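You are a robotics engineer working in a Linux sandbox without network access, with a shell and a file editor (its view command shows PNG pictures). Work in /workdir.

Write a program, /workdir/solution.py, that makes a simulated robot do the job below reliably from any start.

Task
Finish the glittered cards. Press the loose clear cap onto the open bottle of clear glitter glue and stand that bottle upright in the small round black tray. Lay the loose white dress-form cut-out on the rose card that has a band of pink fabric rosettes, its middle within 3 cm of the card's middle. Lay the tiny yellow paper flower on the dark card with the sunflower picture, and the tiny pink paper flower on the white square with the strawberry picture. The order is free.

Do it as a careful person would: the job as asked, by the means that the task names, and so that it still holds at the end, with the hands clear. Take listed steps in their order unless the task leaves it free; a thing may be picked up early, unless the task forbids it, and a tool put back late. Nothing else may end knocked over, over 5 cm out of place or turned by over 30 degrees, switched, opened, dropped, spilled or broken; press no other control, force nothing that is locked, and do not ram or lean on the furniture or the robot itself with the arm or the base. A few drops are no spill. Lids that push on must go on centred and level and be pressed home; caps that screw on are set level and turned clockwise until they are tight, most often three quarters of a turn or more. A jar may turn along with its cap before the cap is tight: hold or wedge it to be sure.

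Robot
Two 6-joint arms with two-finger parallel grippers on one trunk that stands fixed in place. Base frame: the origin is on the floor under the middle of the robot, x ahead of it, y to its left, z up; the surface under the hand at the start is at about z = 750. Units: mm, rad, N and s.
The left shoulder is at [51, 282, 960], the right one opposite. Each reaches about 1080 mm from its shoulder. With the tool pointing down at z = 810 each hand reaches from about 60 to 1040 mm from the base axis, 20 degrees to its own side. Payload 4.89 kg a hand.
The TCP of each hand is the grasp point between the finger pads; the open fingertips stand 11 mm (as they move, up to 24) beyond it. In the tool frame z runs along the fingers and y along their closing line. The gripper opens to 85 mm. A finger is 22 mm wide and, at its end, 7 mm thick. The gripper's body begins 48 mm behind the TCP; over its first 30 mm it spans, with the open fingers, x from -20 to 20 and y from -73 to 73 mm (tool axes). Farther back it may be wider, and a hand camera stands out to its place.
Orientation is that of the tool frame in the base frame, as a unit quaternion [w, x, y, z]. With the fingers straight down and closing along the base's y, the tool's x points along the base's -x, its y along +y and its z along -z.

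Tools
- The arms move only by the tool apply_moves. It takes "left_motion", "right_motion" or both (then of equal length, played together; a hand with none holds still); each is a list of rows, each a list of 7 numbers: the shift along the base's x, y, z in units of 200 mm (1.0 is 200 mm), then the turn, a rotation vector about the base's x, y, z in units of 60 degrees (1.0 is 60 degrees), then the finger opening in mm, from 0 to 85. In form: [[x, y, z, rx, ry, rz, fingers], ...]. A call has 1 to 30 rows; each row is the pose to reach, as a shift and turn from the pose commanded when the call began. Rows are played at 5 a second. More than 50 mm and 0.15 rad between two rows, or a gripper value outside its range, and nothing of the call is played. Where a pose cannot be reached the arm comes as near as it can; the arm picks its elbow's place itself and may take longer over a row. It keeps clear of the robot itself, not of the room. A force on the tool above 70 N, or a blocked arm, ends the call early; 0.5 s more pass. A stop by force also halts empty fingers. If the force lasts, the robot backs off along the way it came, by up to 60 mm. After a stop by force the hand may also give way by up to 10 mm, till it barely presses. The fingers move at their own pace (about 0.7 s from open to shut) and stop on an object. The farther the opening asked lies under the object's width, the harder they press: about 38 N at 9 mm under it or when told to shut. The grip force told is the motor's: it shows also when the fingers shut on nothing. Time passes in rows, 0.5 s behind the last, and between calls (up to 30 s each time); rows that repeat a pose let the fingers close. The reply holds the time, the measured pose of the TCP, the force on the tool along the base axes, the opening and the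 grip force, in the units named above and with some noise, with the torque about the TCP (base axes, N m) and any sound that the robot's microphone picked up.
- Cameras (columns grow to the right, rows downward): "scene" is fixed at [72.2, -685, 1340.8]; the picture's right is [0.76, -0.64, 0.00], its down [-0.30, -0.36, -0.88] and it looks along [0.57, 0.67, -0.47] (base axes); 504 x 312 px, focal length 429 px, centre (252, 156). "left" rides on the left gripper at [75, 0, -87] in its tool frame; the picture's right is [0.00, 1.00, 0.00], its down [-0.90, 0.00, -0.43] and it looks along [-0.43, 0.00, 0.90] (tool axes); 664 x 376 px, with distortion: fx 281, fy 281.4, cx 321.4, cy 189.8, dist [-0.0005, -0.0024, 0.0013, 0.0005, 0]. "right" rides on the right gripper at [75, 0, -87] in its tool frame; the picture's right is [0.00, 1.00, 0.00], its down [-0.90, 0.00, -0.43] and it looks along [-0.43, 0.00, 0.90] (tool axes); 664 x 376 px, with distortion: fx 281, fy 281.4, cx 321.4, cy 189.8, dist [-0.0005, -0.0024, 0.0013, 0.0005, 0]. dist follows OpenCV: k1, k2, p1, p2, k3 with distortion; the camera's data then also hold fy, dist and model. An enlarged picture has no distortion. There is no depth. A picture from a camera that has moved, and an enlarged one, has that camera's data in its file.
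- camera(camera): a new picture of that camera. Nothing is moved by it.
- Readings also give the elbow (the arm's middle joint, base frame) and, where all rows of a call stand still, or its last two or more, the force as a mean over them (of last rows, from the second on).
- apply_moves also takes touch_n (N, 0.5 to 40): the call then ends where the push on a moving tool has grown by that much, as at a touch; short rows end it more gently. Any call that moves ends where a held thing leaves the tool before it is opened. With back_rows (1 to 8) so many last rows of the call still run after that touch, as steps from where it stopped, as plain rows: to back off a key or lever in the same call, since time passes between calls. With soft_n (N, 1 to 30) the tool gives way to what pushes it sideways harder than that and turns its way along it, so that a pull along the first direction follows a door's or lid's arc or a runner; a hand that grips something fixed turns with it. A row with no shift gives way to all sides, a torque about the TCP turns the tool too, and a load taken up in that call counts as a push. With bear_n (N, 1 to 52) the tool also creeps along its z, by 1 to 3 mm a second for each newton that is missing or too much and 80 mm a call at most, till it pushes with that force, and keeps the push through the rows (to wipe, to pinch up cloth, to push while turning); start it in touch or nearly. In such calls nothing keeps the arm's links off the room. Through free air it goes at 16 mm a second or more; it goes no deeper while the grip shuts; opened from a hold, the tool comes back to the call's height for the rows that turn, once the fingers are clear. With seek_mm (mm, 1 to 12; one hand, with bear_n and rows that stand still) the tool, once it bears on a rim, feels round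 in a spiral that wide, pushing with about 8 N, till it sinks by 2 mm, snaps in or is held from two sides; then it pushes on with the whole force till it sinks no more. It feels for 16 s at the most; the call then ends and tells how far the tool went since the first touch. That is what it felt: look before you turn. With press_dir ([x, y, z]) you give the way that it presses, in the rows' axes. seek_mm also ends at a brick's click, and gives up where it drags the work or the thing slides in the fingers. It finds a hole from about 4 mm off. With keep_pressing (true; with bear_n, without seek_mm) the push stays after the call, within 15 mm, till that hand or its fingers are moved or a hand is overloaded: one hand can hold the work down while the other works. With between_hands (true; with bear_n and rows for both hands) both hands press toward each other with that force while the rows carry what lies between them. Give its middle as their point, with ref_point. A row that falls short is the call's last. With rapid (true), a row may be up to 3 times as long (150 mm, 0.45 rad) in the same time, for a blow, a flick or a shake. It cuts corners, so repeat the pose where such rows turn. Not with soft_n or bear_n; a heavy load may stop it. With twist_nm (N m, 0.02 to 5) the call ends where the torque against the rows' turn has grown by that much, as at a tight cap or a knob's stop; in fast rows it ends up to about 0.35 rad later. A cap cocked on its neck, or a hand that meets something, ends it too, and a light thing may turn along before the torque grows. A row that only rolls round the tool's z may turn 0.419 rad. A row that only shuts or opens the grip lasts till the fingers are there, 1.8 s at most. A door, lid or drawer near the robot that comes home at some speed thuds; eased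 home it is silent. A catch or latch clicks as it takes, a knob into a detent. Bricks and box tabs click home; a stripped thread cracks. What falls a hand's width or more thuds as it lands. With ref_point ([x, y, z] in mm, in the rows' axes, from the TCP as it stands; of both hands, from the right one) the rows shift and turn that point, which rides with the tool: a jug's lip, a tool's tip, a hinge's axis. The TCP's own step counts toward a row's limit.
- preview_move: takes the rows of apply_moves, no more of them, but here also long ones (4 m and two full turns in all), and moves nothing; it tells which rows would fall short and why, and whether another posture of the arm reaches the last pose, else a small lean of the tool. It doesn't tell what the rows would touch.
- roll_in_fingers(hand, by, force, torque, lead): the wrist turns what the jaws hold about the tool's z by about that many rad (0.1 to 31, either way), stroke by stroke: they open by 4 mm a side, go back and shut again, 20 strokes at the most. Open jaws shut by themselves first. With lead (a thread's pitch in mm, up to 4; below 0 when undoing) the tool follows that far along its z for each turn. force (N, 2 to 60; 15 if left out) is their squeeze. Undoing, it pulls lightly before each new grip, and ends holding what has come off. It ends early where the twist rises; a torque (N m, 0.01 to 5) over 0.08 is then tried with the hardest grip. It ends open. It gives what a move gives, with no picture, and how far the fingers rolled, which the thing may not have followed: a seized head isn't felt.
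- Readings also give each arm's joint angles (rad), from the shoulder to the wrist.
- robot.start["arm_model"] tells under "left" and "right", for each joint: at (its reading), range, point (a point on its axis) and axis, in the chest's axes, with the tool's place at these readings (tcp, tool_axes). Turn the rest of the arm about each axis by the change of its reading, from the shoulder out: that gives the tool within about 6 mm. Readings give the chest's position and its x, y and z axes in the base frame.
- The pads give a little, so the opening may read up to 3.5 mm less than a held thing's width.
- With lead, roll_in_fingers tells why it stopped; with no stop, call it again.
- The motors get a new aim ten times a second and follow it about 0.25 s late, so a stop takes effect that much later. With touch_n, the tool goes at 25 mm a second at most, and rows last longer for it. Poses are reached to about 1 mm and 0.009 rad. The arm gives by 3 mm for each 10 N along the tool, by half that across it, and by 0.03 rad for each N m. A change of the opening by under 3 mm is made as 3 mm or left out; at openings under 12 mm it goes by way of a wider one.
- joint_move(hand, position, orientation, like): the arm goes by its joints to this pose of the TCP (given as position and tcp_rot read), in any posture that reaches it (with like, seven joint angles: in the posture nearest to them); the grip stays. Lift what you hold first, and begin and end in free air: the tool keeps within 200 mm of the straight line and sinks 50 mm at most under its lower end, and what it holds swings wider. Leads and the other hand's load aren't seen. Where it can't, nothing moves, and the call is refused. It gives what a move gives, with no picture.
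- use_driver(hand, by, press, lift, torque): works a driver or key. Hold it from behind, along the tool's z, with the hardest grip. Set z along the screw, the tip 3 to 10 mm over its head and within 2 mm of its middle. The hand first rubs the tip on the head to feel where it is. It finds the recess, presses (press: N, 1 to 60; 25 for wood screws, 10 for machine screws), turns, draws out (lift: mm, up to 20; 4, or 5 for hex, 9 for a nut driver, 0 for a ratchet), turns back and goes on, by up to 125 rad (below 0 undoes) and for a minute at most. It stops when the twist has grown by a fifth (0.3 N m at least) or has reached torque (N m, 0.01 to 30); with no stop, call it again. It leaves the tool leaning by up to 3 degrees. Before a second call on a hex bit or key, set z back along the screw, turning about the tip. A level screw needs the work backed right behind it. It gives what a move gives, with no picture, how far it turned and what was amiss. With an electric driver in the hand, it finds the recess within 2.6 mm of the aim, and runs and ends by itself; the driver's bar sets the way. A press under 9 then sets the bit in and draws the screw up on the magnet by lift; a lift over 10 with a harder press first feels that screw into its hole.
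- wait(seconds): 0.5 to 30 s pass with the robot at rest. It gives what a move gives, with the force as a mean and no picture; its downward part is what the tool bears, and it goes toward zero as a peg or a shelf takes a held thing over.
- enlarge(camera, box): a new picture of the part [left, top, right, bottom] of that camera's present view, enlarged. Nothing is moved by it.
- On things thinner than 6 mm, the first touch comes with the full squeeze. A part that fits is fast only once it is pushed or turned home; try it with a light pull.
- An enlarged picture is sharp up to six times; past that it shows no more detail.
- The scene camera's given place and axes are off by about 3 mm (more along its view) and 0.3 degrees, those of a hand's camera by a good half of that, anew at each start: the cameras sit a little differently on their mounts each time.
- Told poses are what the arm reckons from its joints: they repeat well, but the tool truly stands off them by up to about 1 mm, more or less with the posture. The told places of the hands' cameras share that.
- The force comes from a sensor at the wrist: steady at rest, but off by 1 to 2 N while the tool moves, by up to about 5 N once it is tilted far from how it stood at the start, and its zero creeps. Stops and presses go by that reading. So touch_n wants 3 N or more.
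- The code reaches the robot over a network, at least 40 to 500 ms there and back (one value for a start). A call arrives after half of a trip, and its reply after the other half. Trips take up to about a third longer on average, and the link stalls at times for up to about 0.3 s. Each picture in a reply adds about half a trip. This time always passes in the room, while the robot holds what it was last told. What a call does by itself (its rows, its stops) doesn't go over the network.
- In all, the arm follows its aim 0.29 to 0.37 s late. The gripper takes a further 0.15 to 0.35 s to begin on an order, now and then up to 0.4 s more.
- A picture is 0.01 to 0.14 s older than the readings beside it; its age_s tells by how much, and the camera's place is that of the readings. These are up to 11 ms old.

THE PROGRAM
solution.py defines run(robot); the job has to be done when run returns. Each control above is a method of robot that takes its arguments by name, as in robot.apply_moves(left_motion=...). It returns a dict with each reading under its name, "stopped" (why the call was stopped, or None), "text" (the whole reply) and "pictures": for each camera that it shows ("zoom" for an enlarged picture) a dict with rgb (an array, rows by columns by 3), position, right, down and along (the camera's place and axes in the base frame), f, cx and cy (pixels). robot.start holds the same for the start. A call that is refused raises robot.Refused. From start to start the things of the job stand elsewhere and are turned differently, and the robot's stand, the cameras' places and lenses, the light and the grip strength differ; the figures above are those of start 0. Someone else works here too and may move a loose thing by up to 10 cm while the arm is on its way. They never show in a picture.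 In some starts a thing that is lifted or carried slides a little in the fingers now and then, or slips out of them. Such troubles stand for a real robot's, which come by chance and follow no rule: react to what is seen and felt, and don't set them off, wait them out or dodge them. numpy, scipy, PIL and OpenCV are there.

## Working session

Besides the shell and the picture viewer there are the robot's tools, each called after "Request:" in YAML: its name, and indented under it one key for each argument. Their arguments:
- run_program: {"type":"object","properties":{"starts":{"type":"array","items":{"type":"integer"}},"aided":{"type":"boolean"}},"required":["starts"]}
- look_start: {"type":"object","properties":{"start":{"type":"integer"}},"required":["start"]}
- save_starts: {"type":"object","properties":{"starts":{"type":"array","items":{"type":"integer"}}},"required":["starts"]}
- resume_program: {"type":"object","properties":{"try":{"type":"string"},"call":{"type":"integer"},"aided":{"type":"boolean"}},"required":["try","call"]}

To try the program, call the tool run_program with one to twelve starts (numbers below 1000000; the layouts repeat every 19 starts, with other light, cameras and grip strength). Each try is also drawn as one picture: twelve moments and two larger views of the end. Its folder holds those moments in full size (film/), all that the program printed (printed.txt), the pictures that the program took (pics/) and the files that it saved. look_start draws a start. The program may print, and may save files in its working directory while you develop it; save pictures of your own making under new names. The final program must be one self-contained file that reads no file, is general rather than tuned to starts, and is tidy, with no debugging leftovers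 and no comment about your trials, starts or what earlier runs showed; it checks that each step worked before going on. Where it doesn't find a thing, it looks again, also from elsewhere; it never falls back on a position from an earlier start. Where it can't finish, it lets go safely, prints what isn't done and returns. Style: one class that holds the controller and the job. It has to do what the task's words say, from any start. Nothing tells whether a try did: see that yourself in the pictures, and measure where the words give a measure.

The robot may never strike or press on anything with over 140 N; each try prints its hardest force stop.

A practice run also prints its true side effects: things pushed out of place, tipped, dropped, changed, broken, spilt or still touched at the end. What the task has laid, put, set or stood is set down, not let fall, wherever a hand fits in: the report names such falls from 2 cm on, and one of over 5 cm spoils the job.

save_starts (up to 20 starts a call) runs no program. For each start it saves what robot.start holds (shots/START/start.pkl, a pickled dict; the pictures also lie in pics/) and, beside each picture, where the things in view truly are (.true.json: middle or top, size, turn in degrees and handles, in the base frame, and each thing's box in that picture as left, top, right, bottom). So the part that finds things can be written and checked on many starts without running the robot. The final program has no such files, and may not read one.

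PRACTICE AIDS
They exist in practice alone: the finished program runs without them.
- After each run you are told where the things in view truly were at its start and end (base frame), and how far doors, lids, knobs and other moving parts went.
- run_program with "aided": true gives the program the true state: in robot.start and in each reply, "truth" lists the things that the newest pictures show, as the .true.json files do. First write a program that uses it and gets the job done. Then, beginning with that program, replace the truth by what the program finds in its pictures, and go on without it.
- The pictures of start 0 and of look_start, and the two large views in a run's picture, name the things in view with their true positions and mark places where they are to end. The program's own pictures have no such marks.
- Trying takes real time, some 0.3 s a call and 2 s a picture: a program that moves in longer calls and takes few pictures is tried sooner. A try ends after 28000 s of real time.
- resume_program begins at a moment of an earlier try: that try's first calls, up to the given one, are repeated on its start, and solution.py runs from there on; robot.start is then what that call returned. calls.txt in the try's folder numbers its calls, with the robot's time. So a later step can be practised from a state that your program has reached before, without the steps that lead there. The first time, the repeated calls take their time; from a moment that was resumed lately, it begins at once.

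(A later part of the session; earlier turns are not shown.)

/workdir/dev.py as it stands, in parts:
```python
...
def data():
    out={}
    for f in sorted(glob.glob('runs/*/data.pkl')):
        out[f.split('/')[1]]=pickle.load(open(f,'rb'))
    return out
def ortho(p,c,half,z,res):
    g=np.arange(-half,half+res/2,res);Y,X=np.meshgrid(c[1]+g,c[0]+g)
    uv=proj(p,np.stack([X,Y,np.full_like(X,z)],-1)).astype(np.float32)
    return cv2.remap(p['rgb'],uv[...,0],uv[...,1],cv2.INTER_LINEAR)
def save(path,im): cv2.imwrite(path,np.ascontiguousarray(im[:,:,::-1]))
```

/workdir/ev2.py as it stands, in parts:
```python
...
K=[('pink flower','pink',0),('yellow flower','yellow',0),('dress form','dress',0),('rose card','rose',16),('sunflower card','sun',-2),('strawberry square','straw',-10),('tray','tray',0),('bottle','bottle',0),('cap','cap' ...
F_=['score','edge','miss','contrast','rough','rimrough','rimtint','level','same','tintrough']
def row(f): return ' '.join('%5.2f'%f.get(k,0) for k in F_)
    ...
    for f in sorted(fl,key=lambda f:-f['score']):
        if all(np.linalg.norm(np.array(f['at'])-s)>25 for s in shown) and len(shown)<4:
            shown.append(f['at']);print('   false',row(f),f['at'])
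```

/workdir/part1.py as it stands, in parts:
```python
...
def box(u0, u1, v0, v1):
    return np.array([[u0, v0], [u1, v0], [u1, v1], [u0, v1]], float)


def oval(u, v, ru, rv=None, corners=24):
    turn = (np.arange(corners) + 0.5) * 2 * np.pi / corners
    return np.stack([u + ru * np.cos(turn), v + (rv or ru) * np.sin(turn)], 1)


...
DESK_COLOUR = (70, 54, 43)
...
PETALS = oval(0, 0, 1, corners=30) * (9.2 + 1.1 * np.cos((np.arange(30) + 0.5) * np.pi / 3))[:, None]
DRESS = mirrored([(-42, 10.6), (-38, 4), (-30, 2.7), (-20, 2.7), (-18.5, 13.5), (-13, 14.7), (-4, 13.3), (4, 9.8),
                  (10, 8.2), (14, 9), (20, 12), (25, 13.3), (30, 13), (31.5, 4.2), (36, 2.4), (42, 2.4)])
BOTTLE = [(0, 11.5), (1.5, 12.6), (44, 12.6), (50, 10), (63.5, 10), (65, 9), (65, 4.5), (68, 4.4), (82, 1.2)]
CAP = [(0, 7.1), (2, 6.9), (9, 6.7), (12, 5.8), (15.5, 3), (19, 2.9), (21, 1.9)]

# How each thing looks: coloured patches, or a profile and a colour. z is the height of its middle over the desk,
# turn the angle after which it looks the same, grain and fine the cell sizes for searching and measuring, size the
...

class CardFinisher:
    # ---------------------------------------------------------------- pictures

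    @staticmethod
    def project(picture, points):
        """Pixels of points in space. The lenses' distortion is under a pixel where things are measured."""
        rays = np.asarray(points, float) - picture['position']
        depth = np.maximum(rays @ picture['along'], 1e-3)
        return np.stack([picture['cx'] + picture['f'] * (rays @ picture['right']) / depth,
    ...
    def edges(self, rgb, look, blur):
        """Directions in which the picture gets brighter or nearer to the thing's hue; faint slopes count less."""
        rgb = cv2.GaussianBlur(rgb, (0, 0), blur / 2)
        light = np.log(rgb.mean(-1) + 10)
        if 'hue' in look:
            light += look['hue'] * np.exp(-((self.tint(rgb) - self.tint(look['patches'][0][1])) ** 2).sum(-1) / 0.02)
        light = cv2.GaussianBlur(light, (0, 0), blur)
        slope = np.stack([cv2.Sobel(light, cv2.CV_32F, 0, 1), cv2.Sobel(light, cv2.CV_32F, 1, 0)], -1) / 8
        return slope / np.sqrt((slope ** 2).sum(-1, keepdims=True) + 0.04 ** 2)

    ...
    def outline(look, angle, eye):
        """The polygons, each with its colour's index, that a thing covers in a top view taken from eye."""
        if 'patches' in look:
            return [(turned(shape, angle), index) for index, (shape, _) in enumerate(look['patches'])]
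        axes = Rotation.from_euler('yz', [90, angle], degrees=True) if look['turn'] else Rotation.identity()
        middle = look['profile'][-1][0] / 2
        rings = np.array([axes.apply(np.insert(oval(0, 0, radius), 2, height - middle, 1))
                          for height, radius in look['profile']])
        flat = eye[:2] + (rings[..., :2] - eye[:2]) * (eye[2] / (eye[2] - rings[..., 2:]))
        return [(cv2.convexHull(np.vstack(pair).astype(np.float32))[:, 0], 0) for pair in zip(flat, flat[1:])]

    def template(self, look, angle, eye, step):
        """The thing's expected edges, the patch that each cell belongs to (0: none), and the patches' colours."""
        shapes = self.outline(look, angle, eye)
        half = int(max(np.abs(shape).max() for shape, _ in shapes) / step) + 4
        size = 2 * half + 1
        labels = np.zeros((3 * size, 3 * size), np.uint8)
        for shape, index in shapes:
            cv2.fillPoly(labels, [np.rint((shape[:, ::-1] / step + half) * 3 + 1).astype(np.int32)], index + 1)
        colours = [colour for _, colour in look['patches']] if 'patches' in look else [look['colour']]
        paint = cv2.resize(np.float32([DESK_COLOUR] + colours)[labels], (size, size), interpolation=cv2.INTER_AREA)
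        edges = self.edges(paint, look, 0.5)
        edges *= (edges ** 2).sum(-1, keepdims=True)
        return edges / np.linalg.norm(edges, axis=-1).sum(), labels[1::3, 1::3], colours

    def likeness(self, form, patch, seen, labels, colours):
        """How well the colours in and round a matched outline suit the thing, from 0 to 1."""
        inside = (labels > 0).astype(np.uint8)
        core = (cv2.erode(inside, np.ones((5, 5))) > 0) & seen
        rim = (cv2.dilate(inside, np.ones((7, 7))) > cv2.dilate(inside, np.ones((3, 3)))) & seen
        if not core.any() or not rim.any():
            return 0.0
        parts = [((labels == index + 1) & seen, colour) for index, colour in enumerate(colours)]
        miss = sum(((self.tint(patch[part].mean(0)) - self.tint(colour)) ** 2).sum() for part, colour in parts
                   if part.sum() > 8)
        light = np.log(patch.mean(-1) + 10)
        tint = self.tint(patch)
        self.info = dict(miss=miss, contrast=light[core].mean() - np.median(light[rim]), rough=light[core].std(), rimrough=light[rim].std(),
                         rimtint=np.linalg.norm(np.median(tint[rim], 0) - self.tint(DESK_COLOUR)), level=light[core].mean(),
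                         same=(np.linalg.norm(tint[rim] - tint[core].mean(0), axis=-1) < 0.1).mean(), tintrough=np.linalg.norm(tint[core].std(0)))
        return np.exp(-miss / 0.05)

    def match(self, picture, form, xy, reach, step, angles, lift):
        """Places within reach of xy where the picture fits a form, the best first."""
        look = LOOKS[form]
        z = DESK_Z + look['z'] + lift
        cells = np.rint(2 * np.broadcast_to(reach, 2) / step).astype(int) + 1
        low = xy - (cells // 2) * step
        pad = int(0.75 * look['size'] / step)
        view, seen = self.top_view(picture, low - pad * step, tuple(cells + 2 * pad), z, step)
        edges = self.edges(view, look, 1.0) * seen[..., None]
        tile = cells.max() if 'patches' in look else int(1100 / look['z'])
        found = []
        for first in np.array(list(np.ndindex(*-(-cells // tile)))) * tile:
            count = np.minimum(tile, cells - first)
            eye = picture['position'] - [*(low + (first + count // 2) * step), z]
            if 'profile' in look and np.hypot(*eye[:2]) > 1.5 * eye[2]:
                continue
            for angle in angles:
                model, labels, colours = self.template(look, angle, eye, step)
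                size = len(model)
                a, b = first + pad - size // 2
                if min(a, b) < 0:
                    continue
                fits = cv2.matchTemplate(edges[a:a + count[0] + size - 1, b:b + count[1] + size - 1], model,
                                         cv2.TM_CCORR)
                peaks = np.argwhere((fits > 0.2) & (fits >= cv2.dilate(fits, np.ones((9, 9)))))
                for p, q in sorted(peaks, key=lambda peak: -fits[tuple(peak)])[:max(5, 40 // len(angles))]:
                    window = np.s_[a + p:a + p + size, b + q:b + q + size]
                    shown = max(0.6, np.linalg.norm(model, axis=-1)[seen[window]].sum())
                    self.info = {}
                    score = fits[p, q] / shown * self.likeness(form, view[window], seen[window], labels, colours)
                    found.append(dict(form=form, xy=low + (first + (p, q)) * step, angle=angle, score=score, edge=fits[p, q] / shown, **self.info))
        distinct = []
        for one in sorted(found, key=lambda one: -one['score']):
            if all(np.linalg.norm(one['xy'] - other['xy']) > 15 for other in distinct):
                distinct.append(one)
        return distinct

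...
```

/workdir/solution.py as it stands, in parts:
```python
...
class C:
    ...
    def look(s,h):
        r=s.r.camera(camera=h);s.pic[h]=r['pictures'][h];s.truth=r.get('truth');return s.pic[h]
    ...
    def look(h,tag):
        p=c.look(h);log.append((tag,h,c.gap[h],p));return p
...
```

```bash
cd /workdir && python3 - <<'E'
s=open('part1.py').read()
a=s.index('# How each thing looks');b=s.index('class CardFinisher')
s=s[:a]+'''# How each thing looks: flat patches, or a profile with a colour for the lower and the upper half. z is the height of
# its middle over the desk, turn the angle after which it looks the same, grain and fine the cell sizes for searching
# and measuring, size the width of a close look, and sure the score that counts as seen. hue makes its first colour
# stand out on any ground. limits bound its log brightness against the ground (contrast), the spread of that inside
# it (rough), and the share of the ground round it that has its own hue (blend).
FLOWER_LOOK = dict(hue=1, z=3, turn=72, grain=1.2, fine=0.6, size=70, sure=0.65, limits=dict(blend=(0, 0.3)))
BOTTLE_LOOK = dict(profile=BOTTLE, colours=[(150, 150, 142), (170, 168, 166)], size=130, sure=0.6,
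                   limits=dict(contrast=(0.6, 3)))
CAP_LOOK = dict(profile=CAP, colours=[(96, 87, 81)] * 2, size=65, sure=0.55,
                limits=dict(contrast=(0.3, 0.8), blend=(0, 0.4)))
LOOKS = {
    'pink flower': dict(FLOWER_LOOK, patches=[PETALS], colours=[(184, 140, 146)]),
    'yellow flower': dict(FLOWER_LOOK, patches=[PETALS], colours=[(172, 155, 108)]),
    'dress form': dict(patches=[DRESS], colours=[(196, 187, 181)], hue=0.5, z=3, turn=360, grain=2, fine=0.8,
                       size=130, sure=0.7, limits=dict(rough=(0, 0.06))),
    'rose card': dict(patches=[box(-72, -37, -57, 57), box(-37, 70, -54, 54), oval(-7, -24, 26),
                               [(15, -54), (70, -54), (70, -2), (45, -14), (25, -30)]],
                      colours=[(223, 182, 185), (203, 193, 193), (214, 177, 173), (133, 130, 132)], hue=0.5,
                      z=10, turn=360, grain=3.5, fine=2, size=200, sure=0.4, limits=dict(rough=(0.1, 0.5))),
    'sunflower card': dict(patches=[box(-52, 52, -56, 56), box(-30, 46, -50, 1), box(-17, 46, 4, 51)],
                           colours=[(60, 57, 53), (173, 174, 165), (103, 105, 75)],
                           z=2, turn=360, grain=3, fine=1.2, size=170, sure=0.5, limits=dict(contrast=(-0.3, 0.8))),
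    'strawberry square': dict(patches=[box(-37.5, 37.5, -39, 39), box(-34.5, 34.5, -36, 36), box(-31, 31, -32.5, 32.5),
                                       oval(10, 6, 11, 16), oval(-8, 6, 7, 17)],
                              colours=[(195, 184, 182), (60, 59, 63), (195, 184, 180), (131, 130, 94), (150, 67, 62)],
                              z=1, turn=360, grain=2.5, fine=1, size=130, sure=0.3, limits={}),
    'tray': dict(patches=[oval(0, 0, 46, corners=8)], colours=[(28, 26, 27)],
                 z=13, turn=45, grain=2.5, fine=1.5, size=140, sure=0.4, limits=dict(rough=(0, 0.2))),
    'bottle': dict(BOTTLE_LOOK, z=41, turn=0, grain=1.5, fine=0.3),
    'lying bottle': dict(BOTTLE_LOOK, z=12.6, turn=360, grain=2, fine=0.6),
    'cap': dict(CAP_LOOK, z=10.5, turn=0, grain=1, fine=0.25),
    'lying cap': dict(CAP_LOOK, z=7, turn=360, grain=1.2, fine=0.3),
}


'''+s[b:]
s=s.replace("self.tint(look['patches'][0][1])","self.tint(look['colours'][0])")
s=s.replace("for index, (shape, _) in enumerate(look['patches'])]","for index, shape in enumerate(look['patches'])]")
s=s.replace("""        return [(cv2.convexHull(np.vstack(pair).astype(np.float32))[:, 0], 0) for pair in zip(flat, flat[1:])]""",
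"""        return [(cv2.convexHull(np.vstack(flat[index:index + 2]).astype(np.float32))[:, 0], int(height > middle))
                for index, (height, _) in enumerate(look['profile'][:-1])]""")
s=s.replace("""        colours = [colour for _, colour in look['patches']] if 'patches' in look else [look['colour']]
        paint = cv2.resize(np.float32([DESK_COLOUR] + colours)[labels], (size, size), interpolation=cv2.INTER_AREA)
        edges = self.edges(paint, look, 0.5)
""","""        paint = np.float32([DESK_COLOUR] + look['colours'])[labels]
        edges = self.edges(cv2.resize(paint, (size, size), interpolation=cv2.INTER_AREA), look, 0.5)
""")
s=s.replace("labels[1::3, 1::3], colours","labels[1::3, 1::3]").replace("model, labels, colours =","model, labels =")
s=s.replace("""expected edges, the patch that each cell belongs to (0: none), and the patches' colours.""","""expected edges, and the number of the colour that each cell has (0: the ground).""")
a=s.index('    def likeness');b=s.index('    def match')
s=s[:a]+'''    def likeness(self, look, patch, seen, labels):
        """How well the colours in and round a matched outline suit the thing, from 0 to 1."""
        inside = (labels > 0).astype(np.uint8)
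        depth = cv2.distanceTransform(inside, cv2.DIST_L2, 3)
        core = (depth > 0.35 * depth.max()) & seen
        rim = (cv2.dilate(inside, np.ones((7, 7))) > cv2.dilate(inside, np.ones((3, 3)))) & seen
        if not core.any() or not rim.any():
            return 0.0
        parts = [((labels == index + 1) & seen, colour) for index, colour in enumerate(look['colours'])]
        miss = sum(max(0, np.linalg.norm(self.tint(patch[part].mean(0)) - self.tint(colour)) - 0.04) ** 2
                   for part, colour in parts if part.sum() > 8)
        light, tint = np.log(patch.mean(-1) + 10), self.tint(patch)
        values = dict(contrast=light[core].mean() - np.median(light[rim]), rough=light[core].std(),
                      blend=(np.linalg.norm(tint[rim] - tint[core].mean(0), axis=-1) < 0.1).mean())
        self.info = dict(values, miss=miss * 10, t0=self.tint(patch[parts[0][0]].mean(0))[0] if parts[0][0].any() else 0, t1=self.tint(patch[parts[0][0]].mean(0))[1] if parts[0][0].any() else 0)
        miss += sum(max(0, low - values[key], values[key] - high) ** 2 for key, (low, high) in look['limits'].items())
        return np.exp(-miss / 0.03)

'''+s[b:]
s=s.replace("self.likeness(form, view[window], seen[window], labels, colours)","self.likeness(look, view[window], seen[window], labels)")
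open('part1.py','w').write(s)
s=open('ev2.py').read()
s=s.replace("F_=['score','edge','miss','contrast','rough','rimrough','rimtint','level','same','tintrough']","F_=['score','edge','miss','contrast','rough','blend','t0','t1']").replace("len(shown)<4","len(shown)<3")
open('ev2.py','w').write(s)
E
(python3 ev2.py pink yellow dress rose > /tmp/e1.txt &  python3 ev2.py sun straw tray bottle cap > /tmp/e2.txt; wait); cat /tmp/e1.txt /tmp/e2.txt
```

```text
         score  edge  miss contr rough blend    t0    t1
pink flower 0.14s
  coarse
     min  0.95  0.95  0.00  0.95  0.10  0.00  0.25  0.04
     max  0.97  0.97  0.00  1.19  0.13  0.07  0.30  0.08
  fine
     min  0.76  0.85  0.00  1.12  0.11  0.01  0.15  0.02
     max  0.94  0.94  0.05  1.20  0.20  0.10  0.32  0.09
   false  0.82  0.82  0.00 -0.11  0.03  0.04  0.22  0.01 [830, 1]
   false  0.67  0.70  0.01  0.23  0.10  0.27  0.23 -0.03 [879, 39]
   false  0.65  0.65  0.00  0.05  0.07  0.29  0.26  0.01 [747, 46]
yellow flower 0.13s
  coarse
     min  0.95  0.96  0.00  0.69  0.07  0.00  0.07 -0.34
     max  0.98  0.98  0.01  1.13  0.13  0.23  0.13 -0.28
  fine
     min  0.77  0.93  0.00  0.80  0.09  0.00  0.03 -0.36
     max  0.97  0.97  0.07  1.01  0.18  0.07  0.12 -0.24
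   false  0.51  0.66  0.07  0.51  0.02  0.23  0.22 -0.30 [716, -165]
   false  0.41  0.80  0.20  0.47  0.04  0.27  0.17 -0.17 [947, 158]
   false  0.39  0.66  0.08  0.67  0.07  0.39  0.22 -0.31 [793, -170]
   weak 006_start10 near:dress 0
dress form 0.59s
  coarse
     min  0.93  0.94  0.00  1.24  0.02  0.00  0.02 -0.08
     max  0.97  0.97  0.01  1.33  0.05  0.01  0.09 -0.01
  fine
     min  0.84  0.84  0.00  1.10  0.00  0.00  0.00 -0.07
     max  0.97  0.98  0.01  1.29  0.04  0.24  0.09  0.00
   false  0.73  0.75  0.00  1.05  0.09  0.30 -0.01 -0.02 [609, -193]
   false  0.72  0.75  0.00  0.97  0.09  0.28  0.08 -0.06 [594, -68]
   false  0.69  0.73  0.00  1.17  0.10  0.51  0.06 -0.09 [961, -322]
rose card 0.38s
  coarse
     min  0.70  0.70  0.00  0.99  0.14  0.14  0.17 -0.02
     max  0.78  0.78  0.03  1.08  0.20  0.33  0.25  0.04
  fine
     min  0.37  0.54  0.00  0.61  0.14  0.24  0.08 -0.02
     max  0.71  0.71  0.17  1.00  0.33  0.40  0.24  0.03
   false  0.42  0.62  0.11  1.11  0.13  0.62  0.00  0.00 [999, 276]
   false  0.41  0.54  0.09  1.27  0.12  0.01  0.08 -0.05 [694, -413]
   false  0.39  0.46  0.05  1.25  0.45  0.61  0.21 -0.02 [868, 45]
         score  edge  miss contr rough blend    t0    t1
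sunflower card 0.53s
  coarse
     min  0.71  0.74  0.00  0.26  0.40  0.00  0.03 -0.10
     max  0.78  0.78  0.01  0.47  0.46  0.00  0.09 -0.05
  fine
     min  0.82  0.88  0.00  0.23  0.45  0.00  0.01 -0.10
     max  0.91  0.91  0.02  0.48  0.49  0.01  0.10 -0.03
   false  0.35  0.46  0.07  0.83  0.28  0.17  0.12 -0.14 [608, -27]
   false  0.34  0.40  0.06  0.78  0.36  0.23  0.11 -0.11 [673, 221]
   false  0.29  0.51  0.16  0.61  0.49  0.27  0.08 -0.11 [929, -422]
   weak 006_start3 far:straw 0.29061002
strawberry square 0.43s
  coarse
     min  0.44  0.60  0.00  0.82  0.38  0.28  0.02 -0.04
     max  0.63  0.64  0.10  1.04  0.42  0.41  0.08  0.01
  fine
     min  0.44  0.66  0.02  0.80  0.38  0.52  0.00 -0.03
     max  0.76  0.84  0.15  0.95  0.45  0.79  0.07  0.02
   false  0.00  0.22  2.47  0.40  0.56  0.88  0.20 -0.12 [610, -304]
   false  0.00  0.23  2.63  0.13  0.13  0.35  0.19 -0.05 [792, 26]
   false  0.00  0.26  2.67  0.19  0.10  0.41  0.17 -0.03 [812, -5]
tray 0.08s
  coarse
     min  0.55  0.56  0.00 -0.62  0.03  0.04  0.02  0.02
     max  0.73  0.77  0.05 -0.04  0.11  0.80  0.09  0.13
  fine
     min  0.45  0.48  0.00 -0.34  0.05  0.13  0.01 -0.02
     max  0.88  0.88  0.08  0.24  0.19  0.89  0.10  0.15
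   false  0.51  0.51  0.00 -0.21  0.20  0.83  0.03 -0.00 [947, -182]
   false  0.48  0.65  0.08 -0.63  0.22  0.05  0.11 -0.09 [272, -77]
   false  0.48  0.51  0.02 -0.62  0.09  0.24  0.07 -0.05 [282, 35]
bottle 0.52s
  coarse
     min  0.84  0.84  0.00  0.97  0.10  0.00 -0.01 -0.10
     max  0.97  0.97  0.03  1.26  0.22  0.05  0.06 -0.03
  fine
     min  0.35  0.39  0.00  0.78  0.11  0.00 -0.02 -0.13
     max  0.94  0.94  0.08  1.49  0.32  0.27  0.10 -0.03
   false  0.78  0.89  0.04  1.15  0.16  0.25  0.03 -0.14 [888, -327]
   false  0.64  0.89  0.10  0.68  0.23  0.16 -0.05 -0.14 [895, -387]
   false  0.60  0.61  0.00  1.09  0.10  0.20  0.03 -0.01 [530, 82]
cap 0.31s
  coarse
     min  0.76  0.77  0.00  0.47  0.09  0.00  0.08 -0.12
     max  0.91  0.91  0.02  0.64  0.15  0.01  0.16 -0.05
  fine
     min  0.71  0.74  0.00  0.46  0.11  0.00  0.07 -0.11
     max  0.85  0.85  0.01  0.68  0.16  0.01  0.15 -0.04
   false  0.70  0.77  0.03  0.63  0.15  0.40  0.08 -0.11 [538, -12]
   false  0.66  0.74  0.01  0.44  0.14  0.45  0.09 -0.11 [901, -394]
   false  0.52  0.60  0.04  0.39  0.28  0.19  0.02 -0.01 [852, -157]
```

```bash
cd /workdir && cat > /tmp/m1.py <<'E'
import sys;sys.path.insert(0,'/workdir')
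from dev import *
D=data()
rows=[[],[],[]]
for r,(P,log) in D.items():
    o=P['tray']-[884,167,760]
    p=[p for t,h,g,p in log if t=='far' and h=='right'][0]
    rows[0].append(ortho(p,o+[894,-355,0],80,791,1))
    p=[p for t,h,g,p in log if t=='near' and h=='right'][0]
    rows[1].append(ortho(p,P['bottle'],80,791,1))
    p=[p for t,h,g,p in log if t=='hover straw'][0]
    rows[2].append(ortho(p,o+[894,-355,0],80,791,1))
save('/tmp/a.png',np.vstack([np.hstack(r) for r in rows]))
E
python3 /tmp/m1.py
```

```text
(no output)
```

View /tmp/a.png

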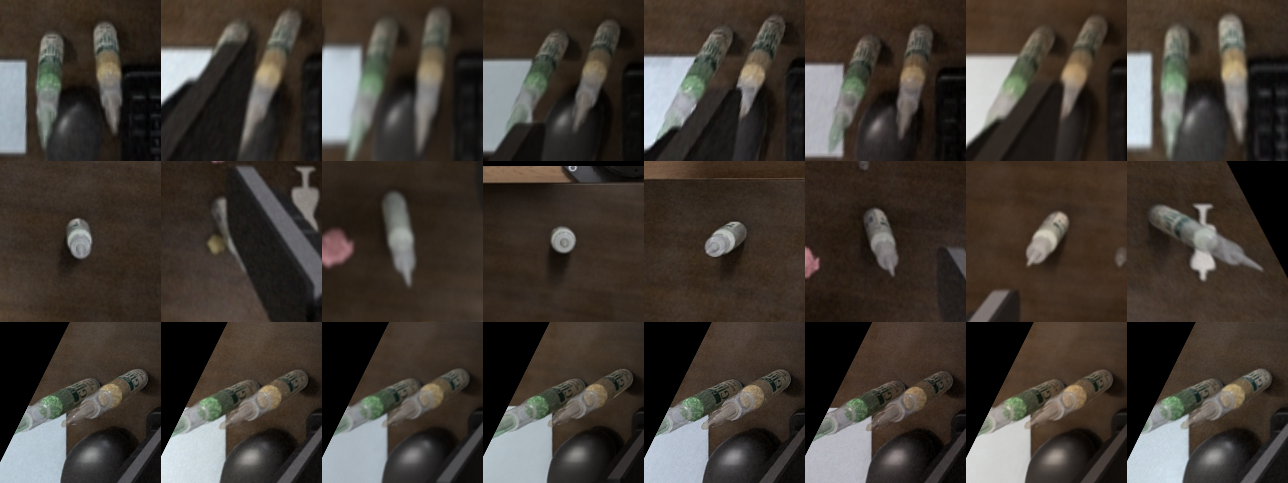

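```bash
cd /workdir && python3 - <<'E'
s=open('part1.py').read()
s=s.replace("""        values = dict(contrast=light[core].mean() - np.median(light[rim]), rough=light[core].std(),
""","""        bright = core & (light >= np.median(light[core]))
        values = dict(contrast=light[core].mean() - np.median(light[rim]), rough=light[core].std(),
                      stain=np.percentile(np.linalg.norm(tint[bright] - self.tint(look['colours'][0]), axis=-1), 85),
""")
s=s.replace("limits=dict(contrast=(0.6, 3)))","limits=dict(contrast=(0.6, 3), stain=(0, 0.14)))")
s=s.replace("limits=dict(rough=(0, 0.2))","limits=dict(rough=(0, 0.13))")
s=s.replace("limits=dict(contrast=(0.3, 0.8), blend=(0, 0.4)))","limits=dict(contrast=(0.3, 0.8), blend=(0, 0.25)))")
s=s.replace("# it (rough), and the share of the ground round it that has its own hue (blend).","# it (rough), how far its brighter parts stray from its hue (stain), and the share of ground with its hue (blend).")
open('part1.py','w').write(s)
s=open('ev2.py').read()
s=s.replace("'blend','t0','t1']","'blend','stain']")
open('ev2.py','w').write(s)
E
(python3 ev2.py bottle  > /tmp/e1.txt &  python3 ev2.py tray cap > /tmp/e2.txt; wait); cat /tmp/e1.txt /tmp/e2.txt; grep -n "884" runs/006_start10/printed.txt | cut -c1-200; grep -v "^move" runs/004_start0/printed.txt | grep -i "left the\|heard" | cut -c1-250;  grep -i "left the\|heard" runs/004_start0/printed.txt | cut -c1-300
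```

```text
         score  edge  miss contr rough blend stain
bottle 0.58s
  coarse
     min  0.84  0.84  0.00  0.97  0.10  0.00  0.05
     max  0.97  0.97  0.03  1.26  0.22  0.05  0.08
  fine
     min  0.35  0.39  0.00  0.78  0.11  0.00  0.06
     max  0.94  0.94  0.08  1.49  0.32  0.27  0.09
   false  0.63  0.87  0.09  0.72  0.21  0.07  0.16 [899, -389]
   false  0.61  0.91  0.07  0.82  0.23  0.30  0.21 [884, -326]
   false  0.60  0.61  0.00  1.09  0.10  0.20  0.06 [530, 82]
         score  edge  miss contr rough blend stain
tray 0.09s
  coarse
     min  0.55  0.56  0.00 -0.62  0.03  0.04  0.06
     max  0.73  0.77  0.05 -0.04  0.11  0.80  0.15
  fine
     min  0.45  0.48  0.00 -0.34  0.05  0.13  0.03
     max  0.88  0.89  0.08  0.24  0.18  0.89  0.16
   false  0.48  0.51  0.02 -0.62  0.09  0.24  0.08 [282, 35]
   false  0.48  0.56  0.05 -0.71  0.10  0.22  0.12 [285, -174]
   false  0.43  0.51  0.00 -0.21  0.20  0.83  0.06 [947, -182]
cap 0.38s
  coarse
     min  0.76  0.77  0.00  0.47  0.09  0.00  0.03
     max  0.91  0.91  0.02  0.64  0.15  0.01  0.10
  fine
     min  0.71  0.74  0.00  0.46  0.11  0.00  0.02
     max  0.85  0.85  0.01  0.68  0.16  0.01  0.11
   false  0.52  0.60  0.04  0.39  0.28  0.19  0.13 [852, -157]
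   false  0.43  0.43  0.00  0.73  0.70  0.07  0.05 [501, 84]
   false  0.39  0.41  0.02  0.53  0.46  0.18  0.09 [620, -167]
17:move [884.  67. 875.] left [884.3, 66.5, 875.1] F [-0.2, 0.5, -0.7] gap 85.0 0.1 39.6 []
move [ 700 -100  810] right [629.6, -74.6, 807.1] q [-0.002, -0.001, 1.0, -0.001] F [-0.1, 0.6, -0.6] T [-0.09, -0.03, 0.02] gap 14.0 0.0 stopped in row 5 (right hand): the held thing left the tool; the commanded pose is now the measured one 48.4 ['stopped in row 5 (right hand): the held thing left 
move [700 150 840] left [472.5, -149.2, 839.7] q [-0.003, 0.254, 0.967, -0.001] F [-0.1, -0.2, 0.5] T [0.02, -0.03, 0.01] gap 15.7 0.0 stopped in row 1 (left hand): the held thing left the tool; the commanded pose is now the measured one 90.2 ['stopped in row 1 (left hand): the held thing left the t
```

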